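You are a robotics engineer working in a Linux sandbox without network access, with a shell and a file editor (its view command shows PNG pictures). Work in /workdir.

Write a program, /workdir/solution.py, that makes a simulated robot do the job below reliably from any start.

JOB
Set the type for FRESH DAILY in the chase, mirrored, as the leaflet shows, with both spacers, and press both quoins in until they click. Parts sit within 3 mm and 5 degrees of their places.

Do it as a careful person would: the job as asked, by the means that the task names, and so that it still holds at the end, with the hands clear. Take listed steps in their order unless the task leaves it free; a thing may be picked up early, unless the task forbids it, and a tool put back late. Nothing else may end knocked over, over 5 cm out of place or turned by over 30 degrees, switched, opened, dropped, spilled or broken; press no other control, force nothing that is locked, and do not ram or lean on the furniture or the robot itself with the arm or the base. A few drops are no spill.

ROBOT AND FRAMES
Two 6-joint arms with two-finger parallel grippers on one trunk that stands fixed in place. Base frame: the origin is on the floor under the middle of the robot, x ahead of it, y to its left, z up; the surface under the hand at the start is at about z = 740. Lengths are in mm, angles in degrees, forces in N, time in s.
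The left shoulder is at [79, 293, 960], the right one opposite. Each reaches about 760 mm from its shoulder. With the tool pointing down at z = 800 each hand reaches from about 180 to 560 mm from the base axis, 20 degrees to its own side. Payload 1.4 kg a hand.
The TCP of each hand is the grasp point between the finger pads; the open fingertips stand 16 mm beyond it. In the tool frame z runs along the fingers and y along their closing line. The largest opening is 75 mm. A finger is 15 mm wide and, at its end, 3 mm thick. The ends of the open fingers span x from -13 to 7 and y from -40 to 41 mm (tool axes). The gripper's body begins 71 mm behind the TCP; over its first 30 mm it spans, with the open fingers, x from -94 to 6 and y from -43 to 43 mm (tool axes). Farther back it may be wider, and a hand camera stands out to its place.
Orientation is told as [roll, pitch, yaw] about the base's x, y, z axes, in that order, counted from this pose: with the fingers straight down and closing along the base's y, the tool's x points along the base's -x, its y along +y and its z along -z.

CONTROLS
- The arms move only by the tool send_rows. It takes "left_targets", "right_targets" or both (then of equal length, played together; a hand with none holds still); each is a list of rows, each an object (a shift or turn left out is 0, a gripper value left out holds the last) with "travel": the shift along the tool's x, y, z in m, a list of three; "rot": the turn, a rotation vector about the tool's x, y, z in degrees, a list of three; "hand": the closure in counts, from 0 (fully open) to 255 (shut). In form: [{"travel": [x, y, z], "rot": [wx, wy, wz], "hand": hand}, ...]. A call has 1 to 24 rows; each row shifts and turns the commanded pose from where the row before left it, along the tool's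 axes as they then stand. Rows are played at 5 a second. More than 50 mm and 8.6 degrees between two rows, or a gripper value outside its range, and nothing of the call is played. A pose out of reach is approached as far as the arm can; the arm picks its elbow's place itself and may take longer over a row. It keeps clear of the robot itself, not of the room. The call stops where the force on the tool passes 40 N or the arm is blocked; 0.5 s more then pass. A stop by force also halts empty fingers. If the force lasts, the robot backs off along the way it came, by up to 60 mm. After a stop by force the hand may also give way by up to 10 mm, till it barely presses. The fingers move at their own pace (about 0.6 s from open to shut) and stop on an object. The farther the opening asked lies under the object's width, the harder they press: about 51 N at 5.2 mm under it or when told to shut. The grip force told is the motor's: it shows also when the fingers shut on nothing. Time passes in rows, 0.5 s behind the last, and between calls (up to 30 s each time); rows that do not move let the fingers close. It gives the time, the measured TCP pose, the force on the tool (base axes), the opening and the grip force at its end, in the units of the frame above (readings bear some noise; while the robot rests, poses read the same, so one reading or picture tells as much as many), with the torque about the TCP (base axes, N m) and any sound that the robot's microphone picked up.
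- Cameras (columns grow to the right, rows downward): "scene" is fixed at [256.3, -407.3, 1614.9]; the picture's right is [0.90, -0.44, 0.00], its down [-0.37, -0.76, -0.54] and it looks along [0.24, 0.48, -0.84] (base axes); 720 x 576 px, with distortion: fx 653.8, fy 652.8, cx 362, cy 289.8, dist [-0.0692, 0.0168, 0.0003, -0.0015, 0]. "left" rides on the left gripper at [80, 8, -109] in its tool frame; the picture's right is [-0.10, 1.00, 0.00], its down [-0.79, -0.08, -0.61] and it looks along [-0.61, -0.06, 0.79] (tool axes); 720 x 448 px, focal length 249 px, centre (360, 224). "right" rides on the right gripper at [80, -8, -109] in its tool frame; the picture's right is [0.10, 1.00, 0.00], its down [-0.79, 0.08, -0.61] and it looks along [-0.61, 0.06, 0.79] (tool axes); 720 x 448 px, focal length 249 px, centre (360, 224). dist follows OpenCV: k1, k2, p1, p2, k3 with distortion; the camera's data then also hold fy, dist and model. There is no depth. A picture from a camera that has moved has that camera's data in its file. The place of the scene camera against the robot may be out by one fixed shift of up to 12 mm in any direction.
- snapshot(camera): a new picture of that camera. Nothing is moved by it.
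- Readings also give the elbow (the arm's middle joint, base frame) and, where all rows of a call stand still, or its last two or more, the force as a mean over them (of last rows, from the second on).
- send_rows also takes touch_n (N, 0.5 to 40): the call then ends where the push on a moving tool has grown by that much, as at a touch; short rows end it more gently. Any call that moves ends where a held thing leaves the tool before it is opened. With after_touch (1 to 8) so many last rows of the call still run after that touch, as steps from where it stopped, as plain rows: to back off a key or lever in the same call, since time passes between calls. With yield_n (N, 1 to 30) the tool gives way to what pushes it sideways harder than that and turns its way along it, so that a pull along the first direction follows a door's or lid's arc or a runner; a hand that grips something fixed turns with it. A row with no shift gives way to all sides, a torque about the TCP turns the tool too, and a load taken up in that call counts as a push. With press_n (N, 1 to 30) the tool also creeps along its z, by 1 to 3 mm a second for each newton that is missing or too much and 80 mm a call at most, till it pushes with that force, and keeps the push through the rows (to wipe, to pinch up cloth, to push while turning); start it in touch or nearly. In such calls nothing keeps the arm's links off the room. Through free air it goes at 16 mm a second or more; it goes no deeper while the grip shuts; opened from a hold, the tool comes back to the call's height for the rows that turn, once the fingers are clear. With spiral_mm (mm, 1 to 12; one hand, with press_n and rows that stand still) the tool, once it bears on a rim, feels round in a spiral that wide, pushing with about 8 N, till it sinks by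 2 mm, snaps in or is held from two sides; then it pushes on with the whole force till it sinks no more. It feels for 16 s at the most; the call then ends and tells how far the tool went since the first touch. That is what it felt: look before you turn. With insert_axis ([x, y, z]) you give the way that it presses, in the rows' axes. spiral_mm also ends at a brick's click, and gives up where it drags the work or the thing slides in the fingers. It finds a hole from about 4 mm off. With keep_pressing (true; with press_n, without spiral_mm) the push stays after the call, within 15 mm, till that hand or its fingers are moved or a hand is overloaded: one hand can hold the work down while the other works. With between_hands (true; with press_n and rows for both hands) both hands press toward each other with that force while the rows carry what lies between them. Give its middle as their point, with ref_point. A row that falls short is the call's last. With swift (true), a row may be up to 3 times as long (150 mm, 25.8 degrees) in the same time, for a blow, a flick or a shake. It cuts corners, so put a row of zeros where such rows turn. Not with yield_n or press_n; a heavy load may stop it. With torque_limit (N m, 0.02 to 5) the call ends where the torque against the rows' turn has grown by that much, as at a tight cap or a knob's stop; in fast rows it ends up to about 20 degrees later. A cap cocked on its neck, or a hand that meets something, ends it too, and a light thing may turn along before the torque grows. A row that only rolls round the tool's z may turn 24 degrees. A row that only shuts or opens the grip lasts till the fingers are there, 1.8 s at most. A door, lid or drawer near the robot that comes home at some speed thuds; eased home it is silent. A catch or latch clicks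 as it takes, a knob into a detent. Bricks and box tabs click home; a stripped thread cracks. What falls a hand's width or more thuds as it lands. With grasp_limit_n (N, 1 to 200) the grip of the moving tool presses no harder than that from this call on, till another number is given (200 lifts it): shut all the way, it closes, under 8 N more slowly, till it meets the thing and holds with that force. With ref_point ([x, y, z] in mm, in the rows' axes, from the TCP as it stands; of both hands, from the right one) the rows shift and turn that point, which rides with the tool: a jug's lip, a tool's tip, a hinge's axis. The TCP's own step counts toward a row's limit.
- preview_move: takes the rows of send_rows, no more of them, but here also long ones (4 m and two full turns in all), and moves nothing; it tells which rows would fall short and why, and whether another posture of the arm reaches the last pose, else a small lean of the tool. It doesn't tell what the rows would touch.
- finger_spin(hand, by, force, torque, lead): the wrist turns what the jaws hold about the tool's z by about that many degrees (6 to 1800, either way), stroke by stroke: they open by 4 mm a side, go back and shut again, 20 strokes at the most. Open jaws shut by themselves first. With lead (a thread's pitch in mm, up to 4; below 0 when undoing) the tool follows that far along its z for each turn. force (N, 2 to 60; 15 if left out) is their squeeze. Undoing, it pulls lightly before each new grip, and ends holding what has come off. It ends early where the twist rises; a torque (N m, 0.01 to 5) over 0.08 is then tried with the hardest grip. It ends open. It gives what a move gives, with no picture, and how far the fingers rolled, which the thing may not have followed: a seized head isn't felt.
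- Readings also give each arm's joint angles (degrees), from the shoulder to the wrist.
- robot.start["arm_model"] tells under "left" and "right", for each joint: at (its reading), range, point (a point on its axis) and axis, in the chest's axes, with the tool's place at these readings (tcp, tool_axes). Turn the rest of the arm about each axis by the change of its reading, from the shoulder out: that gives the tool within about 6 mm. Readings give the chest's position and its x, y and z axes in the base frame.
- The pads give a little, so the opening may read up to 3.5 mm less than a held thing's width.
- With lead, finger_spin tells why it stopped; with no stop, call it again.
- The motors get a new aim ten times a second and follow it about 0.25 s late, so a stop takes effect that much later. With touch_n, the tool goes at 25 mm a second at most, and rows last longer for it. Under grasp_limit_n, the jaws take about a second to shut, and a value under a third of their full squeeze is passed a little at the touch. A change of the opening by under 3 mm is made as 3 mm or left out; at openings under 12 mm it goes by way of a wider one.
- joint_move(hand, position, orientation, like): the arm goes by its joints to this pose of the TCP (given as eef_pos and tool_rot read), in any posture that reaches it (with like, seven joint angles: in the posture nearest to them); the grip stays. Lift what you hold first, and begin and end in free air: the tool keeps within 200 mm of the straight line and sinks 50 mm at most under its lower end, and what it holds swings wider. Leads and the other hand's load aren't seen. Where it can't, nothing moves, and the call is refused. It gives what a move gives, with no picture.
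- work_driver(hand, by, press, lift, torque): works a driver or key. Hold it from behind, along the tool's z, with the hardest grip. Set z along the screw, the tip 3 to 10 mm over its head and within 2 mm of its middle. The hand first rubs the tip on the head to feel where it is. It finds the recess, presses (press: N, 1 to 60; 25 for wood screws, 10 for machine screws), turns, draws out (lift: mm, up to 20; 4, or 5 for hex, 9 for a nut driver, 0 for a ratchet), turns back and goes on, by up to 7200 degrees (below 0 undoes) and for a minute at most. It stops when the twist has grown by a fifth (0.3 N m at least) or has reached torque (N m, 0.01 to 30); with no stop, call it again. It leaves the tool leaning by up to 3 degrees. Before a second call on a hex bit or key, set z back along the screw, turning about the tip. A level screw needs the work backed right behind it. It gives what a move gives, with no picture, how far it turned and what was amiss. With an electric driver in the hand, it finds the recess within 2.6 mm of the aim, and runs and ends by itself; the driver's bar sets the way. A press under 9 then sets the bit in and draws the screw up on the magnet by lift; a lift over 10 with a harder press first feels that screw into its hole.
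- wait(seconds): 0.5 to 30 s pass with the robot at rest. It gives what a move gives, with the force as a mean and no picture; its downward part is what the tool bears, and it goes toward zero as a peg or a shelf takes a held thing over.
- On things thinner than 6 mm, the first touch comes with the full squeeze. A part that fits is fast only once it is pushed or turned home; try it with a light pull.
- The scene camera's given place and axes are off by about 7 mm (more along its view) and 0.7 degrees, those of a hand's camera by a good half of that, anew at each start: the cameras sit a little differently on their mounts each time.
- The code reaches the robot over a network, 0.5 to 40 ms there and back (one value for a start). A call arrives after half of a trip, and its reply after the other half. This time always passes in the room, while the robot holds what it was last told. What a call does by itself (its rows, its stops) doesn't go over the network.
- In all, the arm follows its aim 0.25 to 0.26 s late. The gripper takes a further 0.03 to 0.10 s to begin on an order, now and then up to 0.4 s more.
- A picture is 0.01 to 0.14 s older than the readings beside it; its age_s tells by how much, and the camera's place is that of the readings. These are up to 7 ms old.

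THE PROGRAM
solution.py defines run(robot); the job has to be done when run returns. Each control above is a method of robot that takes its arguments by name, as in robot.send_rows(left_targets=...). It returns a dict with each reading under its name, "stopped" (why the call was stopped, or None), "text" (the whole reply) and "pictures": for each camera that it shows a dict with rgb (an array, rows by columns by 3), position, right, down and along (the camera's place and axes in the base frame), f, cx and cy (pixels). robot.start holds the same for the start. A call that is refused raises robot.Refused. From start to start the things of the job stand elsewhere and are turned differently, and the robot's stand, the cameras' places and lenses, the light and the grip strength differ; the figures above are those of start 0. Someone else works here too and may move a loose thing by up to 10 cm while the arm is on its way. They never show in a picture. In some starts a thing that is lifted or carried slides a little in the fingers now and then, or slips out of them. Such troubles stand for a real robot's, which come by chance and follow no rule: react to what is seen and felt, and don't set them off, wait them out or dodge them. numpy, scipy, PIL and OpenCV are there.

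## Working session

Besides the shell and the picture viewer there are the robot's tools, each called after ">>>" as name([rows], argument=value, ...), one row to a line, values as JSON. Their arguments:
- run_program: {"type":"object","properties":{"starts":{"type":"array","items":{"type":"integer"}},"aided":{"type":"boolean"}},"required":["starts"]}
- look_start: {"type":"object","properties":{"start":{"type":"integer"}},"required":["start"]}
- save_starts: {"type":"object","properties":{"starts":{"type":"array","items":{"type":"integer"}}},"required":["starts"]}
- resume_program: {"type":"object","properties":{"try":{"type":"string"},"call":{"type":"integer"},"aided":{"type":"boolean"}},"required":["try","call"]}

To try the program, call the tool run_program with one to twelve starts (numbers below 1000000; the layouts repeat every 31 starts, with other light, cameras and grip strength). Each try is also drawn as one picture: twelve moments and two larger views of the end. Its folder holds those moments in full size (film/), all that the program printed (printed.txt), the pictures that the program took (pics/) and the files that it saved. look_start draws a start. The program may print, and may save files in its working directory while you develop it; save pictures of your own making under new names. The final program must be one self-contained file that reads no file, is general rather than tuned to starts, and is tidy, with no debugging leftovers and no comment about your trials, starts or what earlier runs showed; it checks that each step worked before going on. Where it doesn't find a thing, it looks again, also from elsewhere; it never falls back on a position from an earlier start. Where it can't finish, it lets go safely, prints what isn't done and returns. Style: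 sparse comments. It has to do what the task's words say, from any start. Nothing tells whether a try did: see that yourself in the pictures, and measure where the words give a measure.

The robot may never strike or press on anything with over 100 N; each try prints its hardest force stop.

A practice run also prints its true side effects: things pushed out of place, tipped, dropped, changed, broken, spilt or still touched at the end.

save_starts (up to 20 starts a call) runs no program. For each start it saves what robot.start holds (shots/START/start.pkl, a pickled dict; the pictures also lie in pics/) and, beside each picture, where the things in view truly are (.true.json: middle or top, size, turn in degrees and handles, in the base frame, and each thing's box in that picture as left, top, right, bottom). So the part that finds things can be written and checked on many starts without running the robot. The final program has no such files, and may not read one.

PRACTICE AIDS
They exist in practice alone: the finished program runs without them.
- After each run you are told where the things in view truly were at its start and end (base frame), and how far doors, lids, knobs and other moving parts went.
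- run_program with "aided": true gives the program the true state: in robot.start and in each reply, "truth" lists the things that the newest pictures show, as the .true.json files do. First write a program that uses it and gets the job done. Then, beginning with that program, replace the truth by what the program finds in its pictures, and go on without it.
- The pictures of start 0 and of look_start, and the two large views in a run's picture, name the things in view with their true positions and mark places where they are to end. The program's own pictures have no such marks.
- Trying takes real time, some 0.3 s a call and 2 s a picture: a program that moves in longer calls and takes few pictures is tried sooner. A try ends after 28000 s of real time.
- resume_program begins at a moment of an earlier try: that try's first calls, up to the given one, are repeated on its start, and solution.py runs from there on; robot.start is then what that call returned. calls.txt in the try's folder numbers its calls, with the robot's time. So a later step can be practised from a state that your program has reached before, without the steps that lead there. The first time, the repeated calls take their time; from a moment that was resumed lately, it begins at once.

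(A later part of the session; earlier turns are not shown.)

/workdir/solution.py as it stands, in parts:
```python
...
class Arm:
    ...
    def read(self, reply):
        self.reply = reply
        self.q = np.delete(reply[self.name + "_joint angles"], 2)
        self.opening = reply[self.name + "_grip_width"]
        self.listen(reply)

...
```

>>> run_program(starts=[224,225,226,227,228,229,230,231,232,233,234,235])

```text
start 224: the program ran to its end; ended at 975 s after 900 calls; force stops 0; side effects: none; picture: runs/046_start224/film.png
truly, at the start (base frame, mm): letter f block middle [376.0, 73.0, 754.0], turned -132.0 degrees; letter r block middle [554.0, 259.0, 754.0], turned 72.0 degrees; letter e block middle [471.0, -158.0, 754.0], turned 151.0 degrees; letter s block middle [441.0, 170.0, 754.0], turned 46.0 degrees; letter h block middle [269.0, 182.0, 754.0], turned 148.0 degrees; letter d block middle [301.0, -21.0, 754.0], turned 64.0 degrees; letter a block middle [578.0, 60.0, 754.0], turned -131.0 degrees; letter i block middle [459.0, -219.0, 754.0], turned 168.0 degrees; letter l block middle [448.0, 262.0, 754.0], turned -19.0 degrees; letter y block middle [343.0, 164.0, 754.0], turned 94.0 degrees; long spacer middle [362.0, -77.0, 746.0], turned 172.0 degrees; short spacer middle [370.0, 358.0, 746.0], turned -2.0 degrees; spring quoin middle [298.0, 44.0, 749.0], turned 39.0 degrees; spring quoin middle [381.0, -199.0, 749.0], turned -120.0 degrees; letter t block middle [370.0, 257.0, 754.0], turned -96.0 degrees; letter p block middle [295.0, -148.0, 754.0], turned -90.0 degrees
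truly, at the end (base frame, mm): letter f block middle [518.0, -13.0, 762.0], turned -90.0 degrees; letter r block middle [518.0, 11.0, 762.0], turned -90.0 degrees; letter e block middle [518.0, 36.0, 762.0], turned -90.0 degrees; letter s block middle [518.0, 60.0, 762.0], turned 90.0 degrees; letter h block middle [518.0, 87.0, 762.0], turned -90.0 degrees; letter d block middle [462.0, -10.0, 762.0], turned -90.0 degrees; letter a block middle [462.0, 18.0, 762.0], turned -90.0 degrees; letter i block middle [463.0, 40.0, 762.0], turned -90.0 degrees; letter l block middle [463.0, 59.0, 762.0], turned -90.0 degrees; letter y block middle [463.0, 85.0, 762.0], turned -89.0 degrees; long spacer middle [491.0, 42.0, 754.0], turned 90.0 degrees; short spacer middle [490.0, -31.0, 754.0], turned -90.0 degrees; spring quoin middle [467.0, -48.0, 760.0], turned 91.0 degrees; spring quoin middle [513.0, -48.0, 760.0], turned 89.0 degrees; letter t block middle [370.0, 257.0, 754.0], turned -96.0 degrees; letter p block middle [295.0, -148.0, 754.0], turned -90.0 degrees
Trying again: a pose was out of reach

start 225: the program ran to its end; ended at 909 s after 845 calls; force stops 0; side effects: none; picture: runs/046_start225/film.png
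truly, at the start (base frame, mm): letter f block middle [440.0, -274.0, 754.0], turned 47.0 degrees; letter r block middle [382.0, 163.0, 754.0], turned 18.0 degrees; letter e block middle [356.0, -138.0, 754.0], turned 155.0 degrees; letter s block middle [347.0, -203.0, 754.0], turned -76.0 degrees; letter h block middle [431.0, 223.0, 754.0], turned -130.0 degrees; letter d block middle [615.0, 97.0, 754.0], turned -80.0 degrees; letter a block middle [315.0, -41.0, 754.0], turned 41.0 degrees; letter i block middle [530.0, -367.0, 754.0], turned -29.0 degrees; letter l block middle [320.0, 124.0, 754.0], turned 17.0 degrees; letter y block middle [641.0, 47.0, 754.0], turned 86.0 degrees; long spacer middle [436.0, -151.0, 746.0], turned -59.0 degrees; short spacer middle [427.0, -27.0, 746.0], turned 34.0 degrees; spring quoin middle [426.0, -339.0, 749.0], turned -51.0 degrees; spring quoin middle [609.0, -370.0, 749.0], turned -71.0 degrees; letter p block middle [345.0, -298.0, 754.0], turned -90.0 degrees; green work t-shirt middle [585.0, 503.0, 781.0], its own corners (two of the hem, then the upper outer ends) [[449.0, 547.0, 742.0], [585.0, 521.0, 741.0], [499.0, 426.0, 743.0], [515.0, 581.0, 741.0]], the middle of its top edge [724.0, 494.0, 749.0], 13% lying open
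truly, at the end (base frame, mm): letter f block middle [568.0, -163.0, 762.0], turned -90.0 degrees; letter r block middle [568.0, -139.0, 762.0], turned -90.0 degrees; letter e block middle [568.0, -114.0, 762.0], turned -90.0 degrees; letter s block middle [568.0, -90.0, 762.0], turned -90.0 degrees; letter h block middle [568.0, -64.0, 762.0], turned 90.0 degrees; letter d block middle [512.0, -161.0, 762.0], turned -90.0 degrees; letter a block middle [512.0, -132.0, 762.0], turned -90.0 degrees; letter i block middle [512.0, -110.0, 762.0], turned 90.0 degrees; letter l block middle [512.0, -91.0, 762.0], turned -90.0 degrees; letter y block middle [513.0, -65.0, 762.0], turned -90.0 degrees; long spacer middle [541.0, -108.0, 754.0], turned -90.0 degrees; short spacer middle [540.0, -181.0, 754.0], turned -90.0 degrees; spring quoin middle [563.0, -198.0, 760.0], turned -90.0 degrees; spring quoin middle [517.0, -198.0, 760.0], turned -90.0 degrees; letter p block middle [345.0, -298.0, 754.0], turned -90.0 degrees; green work t-shirt middle [585.0, 503.0, 781.0], its own corners (two of the hem, then the upper outer ends) [[449.0, 547.0, 742.0], [585.0, 521.0, 741.0], [499.0, 426.0, 743.0], [515.0, 581.0, 741.0]], the middle of its top edge [724.0, 494.0, 749.0], 13% lying open

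start 226: the program ran to its end; ended at 836 s after 762 calls; force stops 0; side effects: none; picture: runs/046_start226/film.png
truly, at the start (base frame, mm): letter f block middle [386.0, -247.0, 754.0], turned -61.0 degrees; letter r block middle [415.0, -37.0, 754.0], turned 179.0 degrees; letter e block middle [445.0, -187.0, 754.0], turned -10.0 degrees; letter s block middle [436.0, 104.0, 754.0], turned -59.0 degrees; letter h block middle [346.0, 126.0, 754.0], turned -167.0 degrees; letter d block middle [519.0, 157.0, 754.0], turned 166.0 degrees; letter a block middle [276.0, 220.0, 754.0], turned -69.0 degrees; letter i block middle [370.0, -139.0, 754.0], turned -102.0 degrees; letter l block middle [475.0, 210.0, 754.0], turned 86.0 degrees; letter y block middle [607.0, 225.0, 754.0], turned 75.0 degrees; long spacer middle [365.0, -32.0, 746.0], turned -98.0 degrees; short spacer middle [274.0, 55.0, 746.0], turned 21.0 degrees; spring quoin middle [464.0, -271.0, 749.0], turned -79.0 degrees; spring quoin middle [537.0, -244.0, 749.0], turned 120.0 degrees; letter p block middle [295.0, -198.0, 754.0], turned -90.0 degrees; letter t block middle [370.0, 207.0, 754.0], turned -96.0 degrees
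truly, at the end (base frame, mm): letter f block middle [518.0, -63.0, 762.0], turned -90.0 degrees; letter r block middle [518.0, -39.0, 762.0], turned -90.0 degrees; letter e block middle [518.0, -14.0, 762.0], turned -90.0 degrees; letter s block middle [518.0, 10.0, 762.0], turned -90.0 degrees; letter h block middle [518.0, 37.0, 762.0], turned -89.0 degrees; letter d block middle [463.0, -60.0, 762.0], turned -90.0 degrees; letter a block middle [462.0, -31.0, 762.0], turned -90.0 degrees; letter i block middle [463.0, -9.0, 762.0], turned -90.0 degrees; letter l block middle [463.0, 10.0, 762.0], turned -90.0 degrees; letter y block middle [462.0, 36.0, 762.0], turned -90.0 degrees; long spacer middle [491.0, -8.0, 754.0], turned -90.0 degrees; short spacer middle [490.0, -81.0, 754.0], turned -90.0 degrees; spring quoin middle [467.0, -98.0, 760.0], turned 90.0 degrees; spring quoin middle [513.0, -98.0, 760.0], turned -90.0 degrees; letter t block middle [370.0, 207.0, 754.0], turned -96.0 degrees; letter p block middle [295.0, -198.0, 754.0], turned -90.0 degrees

start 227: the program ran to its end; ended at 938 s after 859 calls; force stops 0; side effects: none; picture: runs/046_start227/film.png
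truly, at the start (base frame, mm): letter f block middle [420.0, -258.0, 754.0], turned 7.0 degrees; letter r block middle [542.0, 191.0, 754.0], turned 109.0 degrees; letter e block middle [640.0, -123.0, 754.0], turned -179.0 degrees; letter s block middle [357.0, 263.0, 754.0], turned -149.0 degrees; letter h block middle [437.0, 317.0, 754.0], turned 106.0 degrees; letter d block middle [466.0, 137.0, 754.0], turned 144.0 degrees; letter a block middle [626.0, 97.0, 754.0], turned -121.0 degrees; letter i block middle [359.0, -126.0, 754.0], turned 137.0 degrees; letter l block middle [605.0, 253.0, 754.0], turned 26.0 degrees; letter y block middle [382.0, 116.0, 754.0], turned 81.0 degrees; long spacer middle [386.0, -13.0, 746.0], turned 123.0 degrees; short spacer middle [408.0, -164.0, 746.0], turned 180.0 degrees; spring quoin middle [534.0, -228.0, 749.0], turned -2.0 degrees; spring quoin middle [484.0, -146.0, 749.0], turned 80.0 degrees; letter p block middle [345.0, -198.0, 754.0], turned -90.0 degrees; letter t block middle [420.0, 207.0, 754.0], turned -96.0 degrees
truly, at the end (base frame, mm): letter f block middle [568.0, -63.0, 762.0], turned -90.0 degrees; letter r block middle [568.0, -39.0, 762.0], turned -90.0 degrees; letter e block middle [568.0, -14.0, 762.0], turned -90.0 degrees; letter s block middle [568.0, 10.0, 762.0], turned -90.0 degrees; letter h block middle [568.0, 36.0, 762.0], turned -90.0 degrees; letter d block middle [513.0, -61.0, 762.0], turned -90.0 degrees; letter a block middle [512.0, -32.0, 762.0], turned -90.0 degrees; letter i block middle [512.0, -10.0, 762.0], turned 90.0 degrees; letter l block middle [513.0, 9.0, 762.0], turned -90.0 degrees; letter y block middle [512.0, 36.0, 762.0], turned -90.0 degrees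; long spacer middle [541.0, -8.0, 754.0], turned -90.0 degrees; short spacer middle [541.0, -81.0, 754.0], turned 90.0 degrees; spring quoin middle [563.0, -98.0, 760.0], turned -90.0 degrees; spring quoin middle [517.0, -98.0, 760.0], turned -90.0 degrees; letter p block middle [345.0, -198.0, 754.0], turned -90.0 degrees; letter t block middle [420.0, 207.0, 754.0], turned -96.0 degrees

start 228: the program ran to its end; ended at 984 s after 926 calls; force stops 0; side effects: none; picture: runs/046_start228/film.png
truly, at the start (base frame, mm): letter f block middle [457.0, -181.0, 754.0], turned 103.0 degrees; letter r block middle [641.0, 168.0, 754.0], turned -132.0 degrees; letter e block middle [403.0, -126.0, 754.0], turned -118.0 degrees; letter s block middle [401.0, -182.0, 754.0], turned 155.0 degrees; letter h block middle [537.0, -209.0, 754.0], turned -30.0 degrees; letter d block middle [588.0, 229.0, 754.0], turned -80.0 degrees; letter a block middle [490.0, 155.0, 754.0], turned -43.0 degrees; letter i block middle [412.0, -252.0, 754.0], turned 111.0 degrees; letter l block middle [500.0, 324.0, 754.0], turned 175.0 degrees; letter y block middle [650.0, 103.0, 754.0], turned -148.0 degrees; long spacer middle [384.0, 28.0, 746.0], turned -51.0 degrees; short spacer middle [345.0, -101.0, 746.0], turned 4.0 degrees; spring quoin middle [610.0, -242.0, 749.0], turned 7.0 degrees; spring quoin middle [630.0, -47.0, 749.0], turned 153.0 degrees; letter t block middle [420.0, 207.0, 754.0], turned -96.0 degrees; green work t-shirt middle [585.0, 603.0, 781.0], its own corners (two of the hem, then the upper outer ends) [[449.0, 647.0, 742.0], [585.0, 621.0, 741.0], [499.0, 526.0, 743.0], [515.0, 681.0, 741.0]], the middle of its top edge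 [724.0, 594.0, 749.0], 13% lying open
truly, at the end (base frame, mm): letter f block middle [568.0, -63.0, 762.0], turned -90.0 degrees; letter r block middle [568.0, -39.0, 762.0], turned -90.0 degrees; letter e block middle [568.0, -14.0, 762.0], turned -90.0 degrees; letter s block middle [568.0, 10.0, 762.0], turned 90.0 degrees; letter h block middle [568.0, 36.0, 762.0], turned -90.0 degrees; letter d block middle [513.0, -61.0, 762.0], turned -90.0 degrees; letter a block middle [513.0, -32.0, 762.0], turned -90.0 degrees; letter i block middle [514.0, -10.0, 762.0], turned 90.0 degrees; letter l block middle [514.0, 9.0, 762.0], turned -90.0 degrees; letter y block middle [513.0, 35.0, 762.0], turned -90.0 degrees; long spacer middle [541.0, -9.0, 754.0], turned -90.0 degrees; short spacer middle [540.0, -81.0, 754.0], turned -90.0 degrees; spring quoin middle [563.0, -98.0, 760.0], turned -90.0 degrees; spring quoin middle [517.0, -98.0, 760.0], turned -90.0 degrees; letter p block middle [345.0, -198.0, 754.0], turned -90.0 degrees; letter t block middle [420.0, 207.0, 754.0], turned -96.0 degrees

start 229: the program ran to its end; ended at 933 s after 874 calls; force stops 0; side effects: none; picture: runs/046_start229/film.png
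truly, at the start (base frame, mm): letter f block middle [289.0, -7.0, 754.0], turned 11.0 degrees; letter r block middle [314.0, 236.0, 754.0], turned 98.0 degrees; letter e block middle [423.0, -110.0, 754.0], turned -126.0 degrees; letter s block middle [589.0, 204.0, 754.0], turned -34.0 degrees; letter h block middle [578.0, 67.0, 754.0], turned 18.0 degrees; letter d block middle [586.0, 260.0, 754.0], turned 1.0 degrees; letter a block middle [438.0, 325.0, 754.0], turned 116.0 degrees; letter i block middle [345.0, -225.0, 754.0], turned -11.0 degrees; letter l block middle [391.0, 154.0, 754.0], turned 129.0 degrees; letter y block middle [359.0, 386.0, 754.0], turned 81.0 degrees; long spacer middle [309.0, 134.0, 746.0], turned -119.0 degrees; short spacer middle [305.0, -79.0, 746.0], turned 94.0 degrees; spring quoin middle [387.0, 46.0, 749.0], turned -172.0 degrees; spring quoin middle [544.0, -197.0, 749.0], turned 100.0 degrees; letter t block middle [370.0, 257.0, 754.0], turned -96.0 degrees; letter p block middle [295.0, -148.0, 754.0], turned -90.0 degrees
truly, at the end (base frame, mm): letter f block middle [518.0, -13.0, 762.0], turned -90.0 degrees; letter r block middle [518.0, 11.0, 762.0], turned -90.0 degrees; letter e block middle [518.0, 36.0, 762.0], turned -90.0 degrees; letter s block middle [518.0, 60.0, 762.0], turned -90.0 degrees; letter h block middle [518.0, 87.0, 762.0], turned -90.0 degrees; letter d block middle [463.0, -10.0, 762.0], turned -90.0 degrees; letter a block middle [464.0, 18.0, 762.0], turned -90.0 degrees; letter i block middle [463.0, 40.0, 762.0], turned 90.0 degrees; letter l block middle [463.0, 59.0, 762.0], turned -90.0 degrees; letter y block middle [462.0, 86.0, 762.0], turned -91.0 degrees; long spacer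 middle [491.0, 42.0, 754.0], turned -90.0 degrees; short spacer middle [490.0, -31.0, 754.0], turned 90.0 degrees; spring quoin middle [513.0, -48.0, 760.0], turned -90.0 degrees; spring quoin middle [467.0, -48.0, 760.0], turned -90.0 degrees; letter t block middle [370.0, 257.0, 754.0], turned -96.0 degrees; letter p block middle [295.0, -148.0, 754.0], turned -90.0 degrees

start 230: the program ran to its end; ended at 1030 s after 973 calls; force stops 0; side effects: none; picture: runs/046_start230/film.png
truly, at the start (base frame, mm): letter f block middle [623.0, 77.0, 754.0], turned -40.0 degrees; letter r block middle [551.0, 208.0, 754.0], turned 95.0 degrees; letter e block middle [513.0, -137.0, 754.0], turned -32.0 degrees; letter s block middle [415.0, -171.0, 754.0], turned 2.0 degrees; letter h block middle [407.0, 73.0, 754.0], turned -34.0 degrees; letter d block middle [425.0, 187.0, 754.0], turned -75.0 degrees; letter a block middle [361.0, 363.0, 754.0], turned -99.0 degrees; letter i block middle [368.0, -231.0, 754.0], turned 159.0 degrees; letter l block middle [466.0, 389.0, 754.0], turned 36.0 degrees; letter y block middle [561.0, 267.0, 754.0], turned 154.0 degrees; long spacer middle [608.0, -175.0, 746.0], turned -55.0 degrees; short spacer middle [317.0, 30.0, 746.0], turned -22.0 degrees; spring quoin middle [627.0, -15.0, 749.0], turned 31.0 degrees; spring quoin middle [376.0, -32.0, 749.0], turned -164.0 degrees; letter t block middle [420.0, 257.0, 754.0], turned -96.0 degrees; letter p block middle [345.0, -148.0, 754.0], turned -90.0 degrees
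truly, at the end (base frame, mm): letter f block middle [568.0, -13.0, 762.0], turned -90.0 degrees; letter r block middle [568.0, 11.0, 762.0], turned -90.0 degrees; letter e block middle [568.0, 36.0, 762.0], turned -90.0 degrees; letter s block middle [568.0, 60.0, 762.0], turned -90.0 degrees; letter h block middle [568.0, 87.0, 762.0], turned -90.0 degrees; letter d block middle [513.0, -10.0, 762.0], turned -90.0 degrees; letter a block middle [513.0, 18.0, 762.0], turned -90.0 degrees; letter i block middle [513.0, 40.0, 762.0], turned 90.0 degrees; letter l block middle [513.0, 59.0, 762.0], turned -90.0 degrees; letter y block middle [512.0, 86.0, 762.0], turned -89.0 degrees; long spacer middle [541.0, 42.0, 754.0], turned 90.0 degrees; short spacer middle [540.0, -31.0, 754.0], turned -90.0 degrees; spring quoin middle [563.0, -48.0, 760.0], turned -90.0 degrees; spring quoin middle [517.0, -48.0, 760.0], turned 90.0 degrees; letter t block middle [420.0, 257.0, 754.0], turned -96.0 degrees; letter p block middle [345.0, -148.0, 754.0], turned -90.0 degrees

start 231: the program ran to its end; ended at 1100 s after 1098 calls; force stops 0; side effects: none; picture: runs/046_start231/film.png
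truly, at the start (base frame, mm): letter f block middle [452.0, 25.0, 754.0], turned 128.0 degrees; letter r block middle [450.0, 86.0, 754.0], turned -97.0 degrees; letter e block middle [473.0, -289.0, 754.0], turned -178.0 degrees; letter s block middle [592.0, 158.0, 754.0], turned 39.0 degrees; letter h block middle [476.0, 258.0, 754.0], turned 78.0 degrees; letter d block middle [327.0, 170.0, 754.0], turned 23.0 degrees; letter a block middle [550.0, -276.0, 754.0], turned -36.0 degrees; letter i block middle [593.0, -220.0, 754.0], turned -113.0 degrees; letter l block middle [613.0, 274.0, 754.0], turned -62.0 degrees; letter y block middle [584.0, 91.0, 754.0], turned -23.0 degrees; long spacer middle [370.0, -76.0, 746.0], turned 170.0 degrees; short spacer middle [372.0, -184.0, 746.0], turned 81.0 degrees; spring quoin middle [385.0, -293.0, 749.0], turned 84.0 degrees; spring quoin middle [461.0, -142.0, 749.0], turned 177.0 degrees; letter p block middle [345.0, -248.0, 754.0], turned -90.0 degrees; letter t block middle [420.0, 157.0, 754.0], turned -96.0 degrees
truly, at the end (base frame, mm): letter f block middle [568.0, -113.0, 762.0], turned -90.0 degrees; letter r block middle [568.0, -89.0, 762.0], turned -90.0 degrees; letter e block middle [568.0, -64.0, 762.0], turned -90.0 degrees; letter s block middle [568.0, -40.0, 762.0], turned 90.0 degrees; letter h block middle [568.0, -13.0, 762.0], turned 90.0 degrees; letter d block middle [512.0, -111.0, 762.0], turned -90.0 degrees; letter a block middle [513.0, -82.0, 762.0], turned -90.0 degrees; letter i block middle [512.0, -60.0, 762.0], turned -90.0 degrees; letter l block middle [513.0, -41.0, 762.0], turned -90.0 degrees; letter y block middle [512.0, -15.0, 762.0], turned -90.0 degrees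; long spacer middle [541.0, -58.0, 754.0], turned 90.0 degrees; short spacer middle [541.0, -131.0, 754.0], turned 90.0 degrees; spring quoin middle [517.0, -148.0, 760.0], turned 91.0 degrees; spring quoin middle [563.0, -148.0, 760.0], turned -90.0 degrees; letter p block middle [345.0, -248.0, 754.0], turned -90.0 degrees; green work t-shirt middle [585.0, 553.0, 781.0], its own corners (two of the hem, then the upper outer ends) [[449.0, 597.0, 742.0], [585.0, 571.0, 741.0], [499.0, 476.0, 743.0], [515.0, 631.0, 741.0]], the middle of its top edge [724.0, 544.0, 749.0], 13% lying open
Trying again: stopped in row 4 (right hand): the arm was blocked; the commanded pose is now the measured one
Trying again: quoin would not go in

start 232: the program ran to its end; ended at 918 s after 868 calls; force stops 0; side effects: none; picture: runs/046_start232/film.png
truly, at the start (base frame, mm): letter f block middle [354.0, -334.0, 754.0], turned 56.0 degrees; letter r block middle [401.0, -4.0, 754.0], turned -55.0 degrees; letter e block middle [574.0, -215.0, 754.0], turned -16.0 degrees; letter s block middle [279.0, -241.0, 754.0], turned 119.0 degrees; letter h block middle [434.0, 74.0, 754.0], turned -111.0 degrees; letter d block middle [511.0, 172.0, 754.0], turned -54.0 degrees; letter a block middle [399.0, -213.0, 754.0], turned -90.0 degrees; letter i block middle [469.0, -383.0, 754.0], turned 93.0 degrees; letter l block middle [313.0, 37.0, 754.0], turned -109.0 degrees; letter y block middle [575.0, -137.0, 754.0], turned -106.0 degrees; long spacer middle [339.0, -117.0, 746.0], turned -75.0 degrees; short spacer middle [579.0, -47.0, 746.0], turned -159.0 degrees; spring quoin middle [530.0, -323.0, 749.0], turned 166.0 degrees; spring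 quoin middle [462.0, -328.0, 749.0], turned -64.0 degrees; letter p block middle [295.0, -298.0, 754.0], turned -90.0 degrees; letter t block middle [370.0, 107.0, 754.0], turned -96.0 degrees
truly, at the end (base frame, mm): letter f block middle [518.0, -163.0, 762.0], turned -90.0 degrees; letter r block middle [518.0, -139.0, 762.0], turned -90.0 degrees; letter e block middle [518.0, -114.0, 762.0], turned -90.0 degrees; letter s block middle [518.0, -90.0, 762.0], turned -90.0 degrees; letter h block middle [518.0, -63.0, 762.0], turned -90.0 degrees; letter d block middle [462.0, -160.0, 762.0], turned -90.0 degrees; letter a block middle [462.0, -132.0, 762.0], turned -90.0 degrees; letter i block middle [463.0, -110.0, 762.0], turned -90.0 degrees; letter l block middle [463.0, -91.0, 762.0], turned -90.0 degrees; letter y block middle [462.0, -65.0, 762.0], turned -90.0 degrees; long spacer middle [491.0, -108.0, 754.0], turned -90.0 degrees; short spacer middle [491.0, -181.0, 754.0], turned -90.0 degrees; spring quoin middle [467.0, -198.0, 760.0], turned -90.0 degrees; spring quoin middle [513.0, -198.0, 760.0], turned 90.0 degrees; letter p block middle [295.0, -298.0, 754.0], turned -90.0 degrees; green work t-shirt middle [535.0, 503.0, 781.0], its own corners (two of the hem, then the upper outer ends) [[399.0, 547.0, 742.0], [535.0, 521.0, 741.0], [449.0, 426.0, 743.0], [465.0, 582.0, 741.0]], the middle of its top edge [674.0, 494.0, 749.0], 13% lying open

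start 233: the program ran to its end; ended at 982 s after 899 calls; force stops 0; side effects: none; picture: runs/046_start233/film.png
truly, at the start (base frame, mm): letter f block middle [426.0, -122.0, 754.0], turned 78.0 degrees; letter r block middle [472.0, 204.0, 754.0], turned 168.0 degrees; letter e block middle [420.0, -226.0, 754.0], turned 5.0 degrees; letter s block middle [372.0, 144.0, 754.0], turned -4.0 degrees; letter h block middle [314.0, 150.0, 754.0], turned 64.0 degrees; letter d block middle [483.0, 280.0, 754.0], turned -8.0 degrees; letter a block middle [586.0, 280.0, 754.0], turned -174.0 degrees; letter i block middle [297.0, -28.0, 754.0], turned -87.0 degrees; letter l block middle [607.0, 156.0, 754.0], turned -8.0 degrees; letter y block middle [473.0, 89.0, 754.0], turned -177.0 degrees; long spacer middle [401.0, -20.0, 746.0], turned -43.0 degrees; short spacer middle [504.0, -251.0, 746.0], turned -42.0 degrees; spring quoin middle [632.0, -161.0, 749.0], turned 46.0 degrees; spring quoin middle [592.0, -242.0, 749.0], turned 120.0 degrees; letter p block middle [345.0, -198.0, 754.0], turned -90.0 degrees; letter t block middle [420.0, 207.0, 754.0], turned -96.0 degrees
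truly, at the end (base frame, mm): letter f block middle [568.0, -63.0, 762.0], turned -90.0 degrees; letter r block middle [568.0, -39.0, 762.0], turned -90.0 degrees; letter e block middle [568.0, -14.0, 762.0], turned -90.0 degrees; letter s block middle [568.0, 10.0, 762.0], turned -90.0 degrees; letter h block middle [568.0, 37.0, 762.0], turned -90.0 degrees; letter d block middle [513.0, -60.0, 762.0], turned -90.0 degrees; letter a block middle [512.0, -32.0, 762.0], turned -90.0 degrees; letter i block middle [513.0, -10.0, 762.0], turned -90.0 degrees; letter l block middle [514.0, 9.0, 762.0], turned -90.0 degrees; letter y block middle [513.0, 36.0, 762.0], turned -90.0 degrees; long spacer middle [541.0, -8.0, 754.0], turned -90.0 degrees; short spacer middle [540.0, -81.0, 754.0], turned -90.0 degrees; spring quoin middle [563.0, -98.0, 760.0], turned 90.0 degrees; spring quoin middle [517.0, -98.0, 760.0], turned -90.0 degrees; letter p block middle [345.0, -198.0, 754.0], turned -90.0 degrees; letter t block middle [420.0, 207.0, 754.0], turned -96.0 degrees
Trying again: quoin is no longer where it was

start 234: the program ran to its end; ended at 889 s after 837 calls; force stops 0; side effects: none; picture: runs/046_start234/film.png
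truly, at the start (base frame, mm): letter f block middle [401.0, -118.0, 754.0], turned 140.0 degrees; letter r block middle [291.0, 336.0, 754.0], turned -178.0 degrees; letter e block middle [492.0, -136.0, 754.0], turned 124.0 degrees; letter s block middle [554.0, 170.0, 754.0], turned 36.0 degrees; letter h block middle [357.0, 336.0, 754.0], turned 106.0 degrees; letter d block middle [387.0, 27.0, 754.0], turned 20.0 degrees; letter a block middle [282.0, 121.0, 754.0], turned -98.0 degrees; letter i block middle [435.0, -173.0, 754.0], turned -126.0 degrees; letter l block middle [346.0, 171.0, 754.0], turned -137.0 degrees; letter y block middle [532.0, 236.0, 754.0], turned -66.0 degrees; long spacer middle [342.0, -12.0, 746.0], turned -89.0 degrees; short spacer middle [285.0, -20.0, 746.0], turned -171.0 degrees; spring quoin middle [413.0, 155.0, 749.0], turned -97.0 degrees; spring quoin middle [575.0, 42.0, 749.0], turned 16.0 degrees; letter t block middle [370.0, 257.0, 754.0], turned -96.0 degrees; letter p block middle [295.0, -148.0, 754.0], turned -90.0 degrees
truly, at the end (base frame, mm): letter f block middle [518.0, -13.0, 762.0], turned -90.0 degrees; letter r block middle [518.0, 11.0, 762.0], turned -90.0 degrees; letter e block middle [518.0, 36.0, 762.0], turned -90.0 degrees; letter s block middle [518.0, 60.0, 762.0], turned -90.0 degrees; letter h block middle [518.0, 87.0, 762.0], turned 90.0 degrees; letter d block middle [462.0, -10.0, 762.0], turned -90.0 degrees; letter a block middle [462.0, 18.0, 762.0], turned -90.0 degrees; letter i block middle [463.0, 40.0, 762.0], turned -90.0 degrees; letter l block middle [463.0, 59.0, 762.0], turned -90.0 degrees; letter y block middle [462.0, 86.0, 762.0], turned -90.0 degrees; long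 spacer middle [491.0, 42.0, 754.0], turned -90.0 degrees; short spacer middle [491.0, -31.0, 754.0], turned 90.0 degrees; spring quoin middle [467.0, -48.0, 760.0], turned 90.0 degrees; spring quoin middle [513.0, -48.0, 760.0], turned 89.0 degrees; letter t block middle [374.0, 257.0, 754.0], turned -96.0 degrees; letter p block middle [295.0, -148.0, 754.0], turned -90.0 degrees

start 235: the program ran to its end; ended at 896 s after 840 calls; force stops 0; side effects: none; picture: runs/046_start235/film.png
truly, at the start (base frame, mm): letter f block middle [239.0, -6.0, 754.0], turned -164.0 degrees; letter r block middle [416.0, 285.0, 754.0], turned -177.0 degrees; letter e block middle [311.0, -135.0, 754.0], turned -117.0 degrees; letter s block middle [344.0, 267.0, 754.0], turned 9.0 degrees; letter h block middle [532.0, -54.0, 754.0], turned -99.0 degrees; letter d block middle [462.0, 150.0, 754.0], turned 135.0 degrees; letter a block middle [294.0, 139.0, 754.0], turned -41.0 degrees; letter i block middle [230.0, -158.0, 754.0], turned -94.0 degrees; letter l block middle [347.0, 74.0, 754.0], turned -173.0 degrees; letter y block middle [233.0, 178.0, 754.0], turned -72.0 degrees; long spacer middle [306.0, -27.0, 746.0], turned -79.0 degrees; short spacer middle [506.0, -192.0, 746.0], turned -140.0 degrees; spring quoin middle [252.0, -263.0, 749.0], turned -71.0 degrees; spring quoin middle [388.0, -211.0, 749.0], turned -148.0 degrees; letter t block middle [320.0, 207.0, 754.0], turned -96.0 degrees; letter p block middle [245.0, -198.0, 754.0], turned -90.0 degrees
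truly, at the end (base frame, mm): letter f block middle [468.0, -63.0, 762.0], turned -90.0 degrees; letter r block middle [468.0, -39.0, 762.0], turned -90.0 degrees; letter e block middle [468.0, -14.0, 762.0], turned -90.0 degrees; letter s block middle [468.0, 10.0, 762.0], turned -90.0 degrees; letter h block middle [468.0, 36.0, 762.0], turned -90.0 degrees; letter d block middle [412.0, -60.0, 762.0], turned -90.0 degrees; letter a block middle [412.0, -32.0, 762.0], turned -90.0 degrees; letter i block middle [413.0, -10.0, 762.0], turned -90.0 degrees; letter l block middle [414.0, 9.0, 762.0], turned -90.0 degrees; letter y block middle [412.0, 36.0, 762.0], turned -91.0 degrees; long spacer middle [441.0, -8.0, 754.0], turned -90.0 degrees; short spacer middle [440.0, -81.0, 754.0], turned -90.0 degrees; spring quoin middle [463.0, -98.0, 760.0], turned 90.0 degrees; spring quoin middle [417.0, -98.0, 760.0], turned -90.0 degrees; letter t block middle [320.0, 207.0, 754.0], turned -96.0 degrees; letter p block middle [245.0, -198.0, 754.0], turned -90.0 degrees
```

View /workdir/runs/046_start231/film.png

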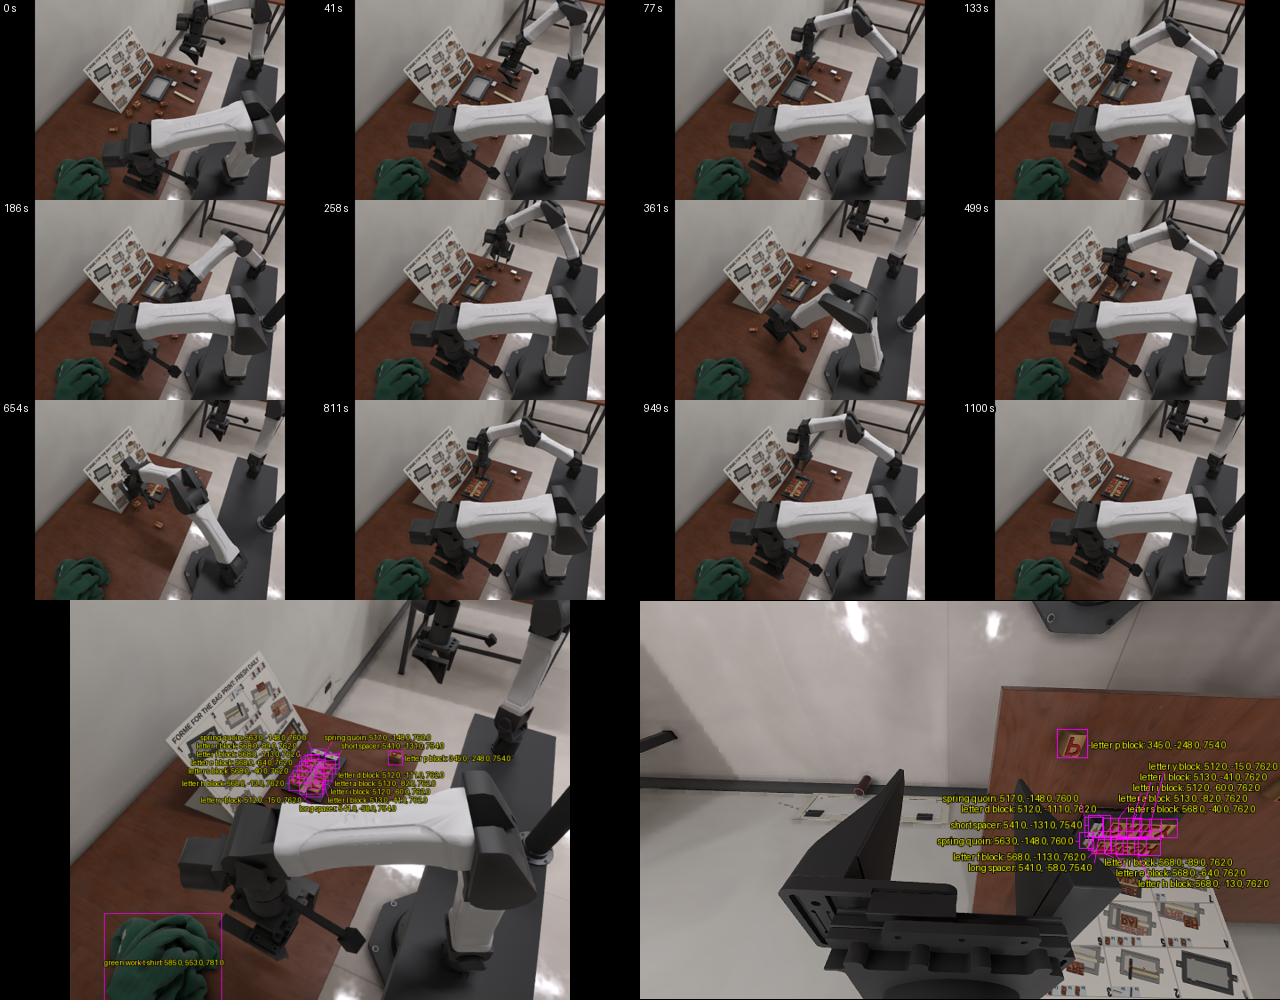

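```bash
cd /workdir && for d in runs/046_*; do echo "$d: $(cat $d/printed.txt | tr '\n' '|')"; done; grep -n joint_move runs/046_start231/calls.txt | awk '{print $1,$2}' | cut -d: -f2 | tr '\n' ';'; ls runs/046_start231/pics/*.png | wc -l; cat dev/sheet.py
```

```text
runs/046_start224: Trying again: a pose was out of reach|
runs/046_start225: 
runs/046_start226: 
runs/046_start227: 
runs/046_start228: 
runs/046_start229: 
runs/046_start230: 
runs/046_start231: Trying again: stopped in row 4 (right hand): the arm was blocked; the commanded pose is now the measured one|Trying again: quoin would not go in|
runs/046_start232: 
runs/046_start233: Trying again: quoin is no longer where it was|
runs/046_start234: 
runs/046_start235: 
1 0.8;2 1.5;4 4.0;14 20.9;24 37.4;61 71.6;65 79.2;100 113.7;104 121.9;124 146.2;152 177.4;190 222.8;221 254.0;255 290.5;305 336.3;322 353.7;360 394.4;383 418.7;419 454.9;510 523.2;560 567.3;599 603.5;617 626.0;635 650.2;689 702.5;722 735.7;749 765.5;844 861.2;981 968.0;1017 1006.3;1042 1038.5;1095 1093.4;398
import sys,glob,os,cv2,numpy as np
run,a,b,step=sys.argv[1],*map(int,sys.argv[2:5]); cols=int(sys.argv[5]) if sys.argv[5:] else 5
fs=sorted(glob.glob(f'runs/{run}/pics/*.png'),key=lambda f:int(os.path.basename(f).split('_')[0]))
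fs=[f for f in fs if a<=int(os.path.basename(f).split('_')[0])<=b][::step]
w=1500//cols; ims=[]
for f in fs:
    im=cv2.imread(f)[:300,120:600]; im=cv2.resize(im,(w,w*300//480),interpolation=cv2.INTER_AREA); im=np.clip(im*1.3,0,255).astype(np.uint8)
    cv2.putText(im,os.path.basename(f)[:-4],(3,14),0,.45,(0,255,255),1); ims.append(im)
while len(ims)%cols: ims.append(ims[0]*0)
cv2.imwrite('dev/a.png',np.vstack([np.hstack(ims[i:i+cols]) for i in range(0,len(ims),cols)])); print(len(fs))
```

```bash
cd /workdir && python3 - <<'E'
import glob,os,cv2,numpy as np
ims=[]
for d in sorted(glob.glob('runs/046_*')):
    f=sorted(glob.glob(d+'/pics/*.png'),key=lambda f:int(os.path.basename(f).split('_')[0]))[-1]
    im=cv2.imread(f)[0:220,200:520]; im=cv2.resize(im,(448,308),interpolation=cv2.INTER_CUBIC); im=np.clip(im*1.3,0,255).astype(np.uint8)
    cv2.putText(im,d[-3:],(3,16),0,.6,(0,255,255),1); ims.append(im)
cv2.imwrite('dev/a.png',np.vstack([np.hstack(ims[i:i+4]) for i in range(0,12,4)]))
E
```

```text
(no output)
```

View /workdir/dev/a.png

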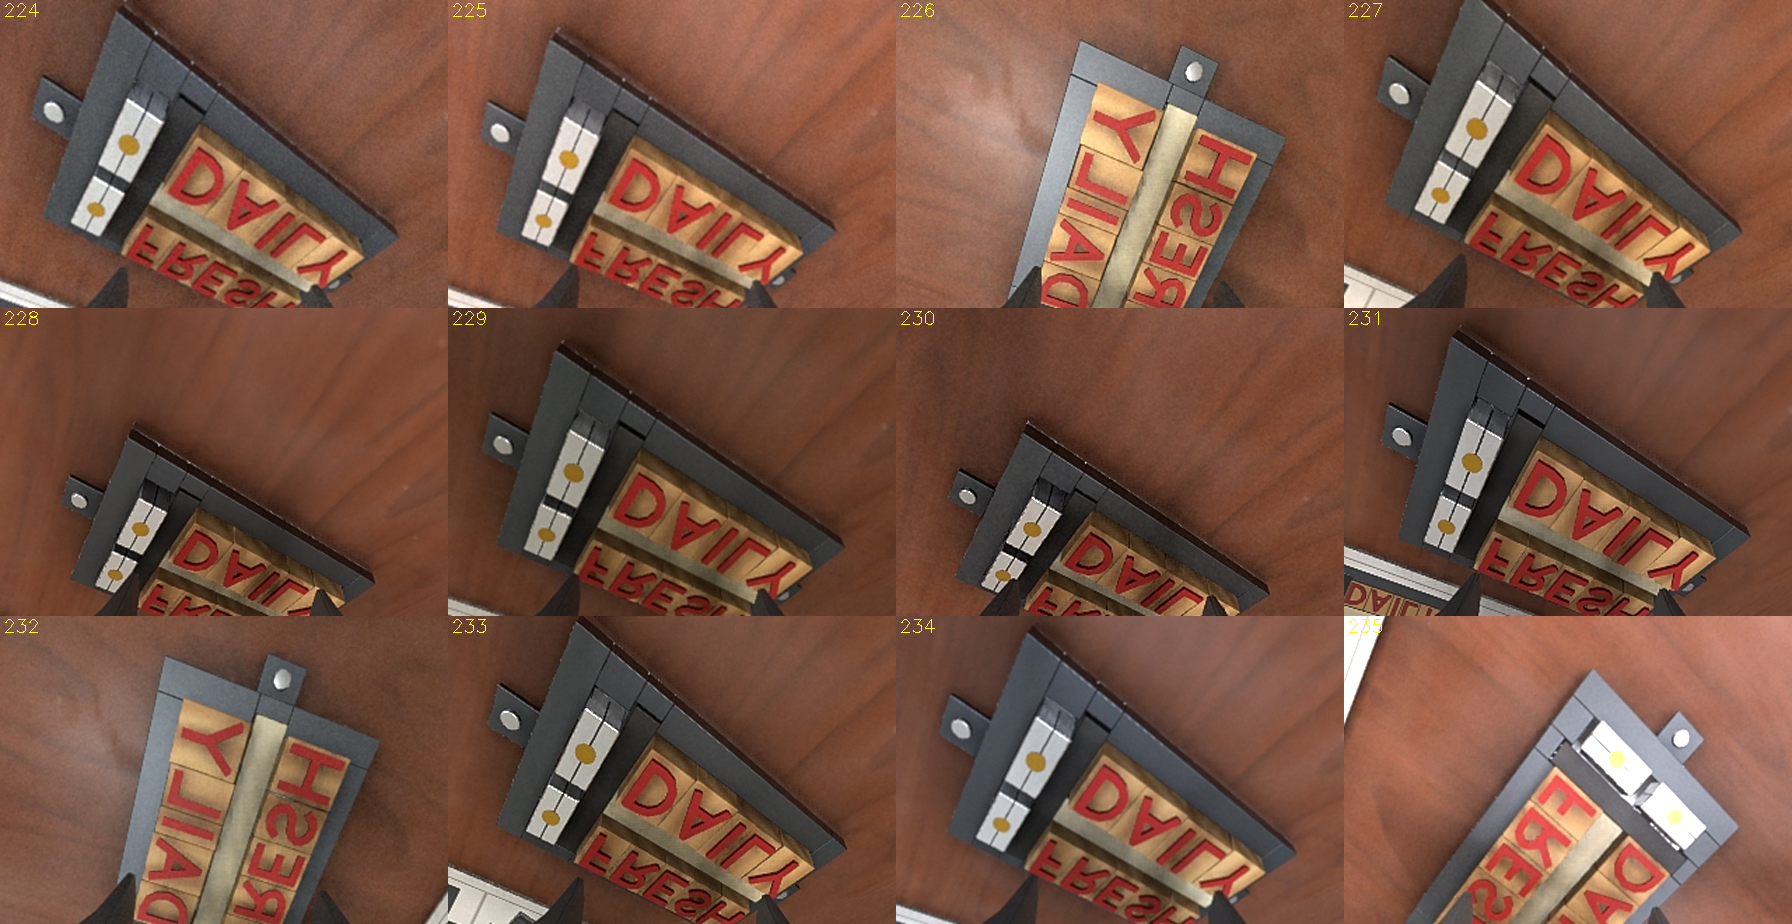

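```bash
cd /workdir && md5sum solution.py runs/046_start235/solution.py && grep -n "#" solution.py && grep -n -i "open(\|pickle\|truth\|imwrite\|np.save\|debug\|start [0-9]" solution.py; grep -n "print(" solution.py; head -20 solution.py; python3 - <<'E'
import ast,re
s=open('/workdir/solution.py').read();t=ast.parse(s)
names=set()
for n in ast.walk(t):
    if isinstance(n,(ast.FunctionDef,ast.ClassDef)): names.add(n.name)
for n in t.body:
    if isinstance(n,ast.Assign):
        for x in n.targets:
            for y in ast.walk(x):
                if isinstance(y,ast.Name): names.add(y.id)
    if isinstance(n,(ast.Import,ast.ImportFrom)):
        for a in n.names: names.add(a.asname or a.name)
print('unused:',[n for n in names if len(re.findall(r'\b'+n+r'\b',s))<2])
E
```

```text
1038928ad2c8873c1e8b5892e4792e56  solution.py
1038928ad2c8873c1e8b5892e4792e56  runs/046_start235/solution.py
18:# ---------------------------------------------------------------- poses
87:# ---------------------------------------------------------------- arm kinematics
132:# ---------------------------------------------------------------- shapes
190:# Each letter's block width and the middle lines of its strokes, as seen on the block (mirrored).
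245:GLINT = 1.4  # how far the shine on a lying quoin's bevel reaches down its side
281:# Sections of a finger in tool axes: z, x of its front and back, y of its pad and outside from the opening.
323:PLATE_EDGE = np.array([146.0, 861.0])  # x and z of the front edge of the plate that carries the arms
380:# ---------------------------------------------------------------- pictures and model fitting
441:        elif own[1] < 1.7 * balance[1]:  # any darker, and it was the table's mirror image
514:            weight[upward[rows, face] < 0.3] *= 0.3  # its upright faces mirror the table
520:            keep[keep] = view.sees(points[keep], margin=1.2, own=thing)  # it is as dark as the fingers
613:# ---------------------------------------------------------------- finding things in a picture
878:        thing.score += 0.2 * (kind == "short spacer") * abs(thing.pose[2, 2])  # it looks much the same on its side
884:# ---------------------------------------------------------------- arms
890:# By joint, in degrees: the lead that overcomes friction, its growth with reach, and what a kick needs on top.
897:JOINT_STIFFNESS = np.array([80, 80, 80, 10, 10, 10]) * 1000 * np.radians(1) ** 2  # N mm a square degree
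1078:# ---------------------------------------------------------------- what is known of the table
1081:HEMMED_IN_BY = {"short spacer": 2, "long spacer": 8}  # with more parts than this in the chase, a spacer cannot get out
1281:                continue  # a patch of the bright bed can look like a quoin
1351:# ---------------------------------------------------------------- planning grasps and regrasps
1511:            lean = 40 if "spacer" in part.kind else 12  # a spacer can only be righted by letting it tip over
1566:# ---------------------------------------------------------------- the job
1597:# Rounds of looking over the table: the hand's height, then x, y (to the arm's own side) and tilt at each stop.
1805:        # The short spacer is a millimetre wider than high: only the fingers can tell whether it lies on its side.
2084:                self.unseat(letter)  # type leaves the fingers no room beside a spacer
2129:                print(f"Trying again: {mishap}")
2152:                print(f"The {arm.name} hand is not clear: {mishap}")
2156:                print(f"Not done: {slot.kind} is not set")
2158:                print(f"Not done: {slot.kind} is off its place")
2160:            print("Not done: the quoins have not both clicked")
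"""Sets FRESH DAILY in the chase and locks it with the two quoins.

Lengths are in mm, angles in degrees, poses are 4 x 4 matrices in the base frame.
"""
import collections
import functools
import itertools
import re

import cv2
import numpy as np
from scipy.spatial.transform import Rotation

TABLE = 740.0
UP = np.array([0.0, 0.0, 1.0])


# ---------------------------------------------------------------- poses

def turn(axis, degrees):
unused: []
```

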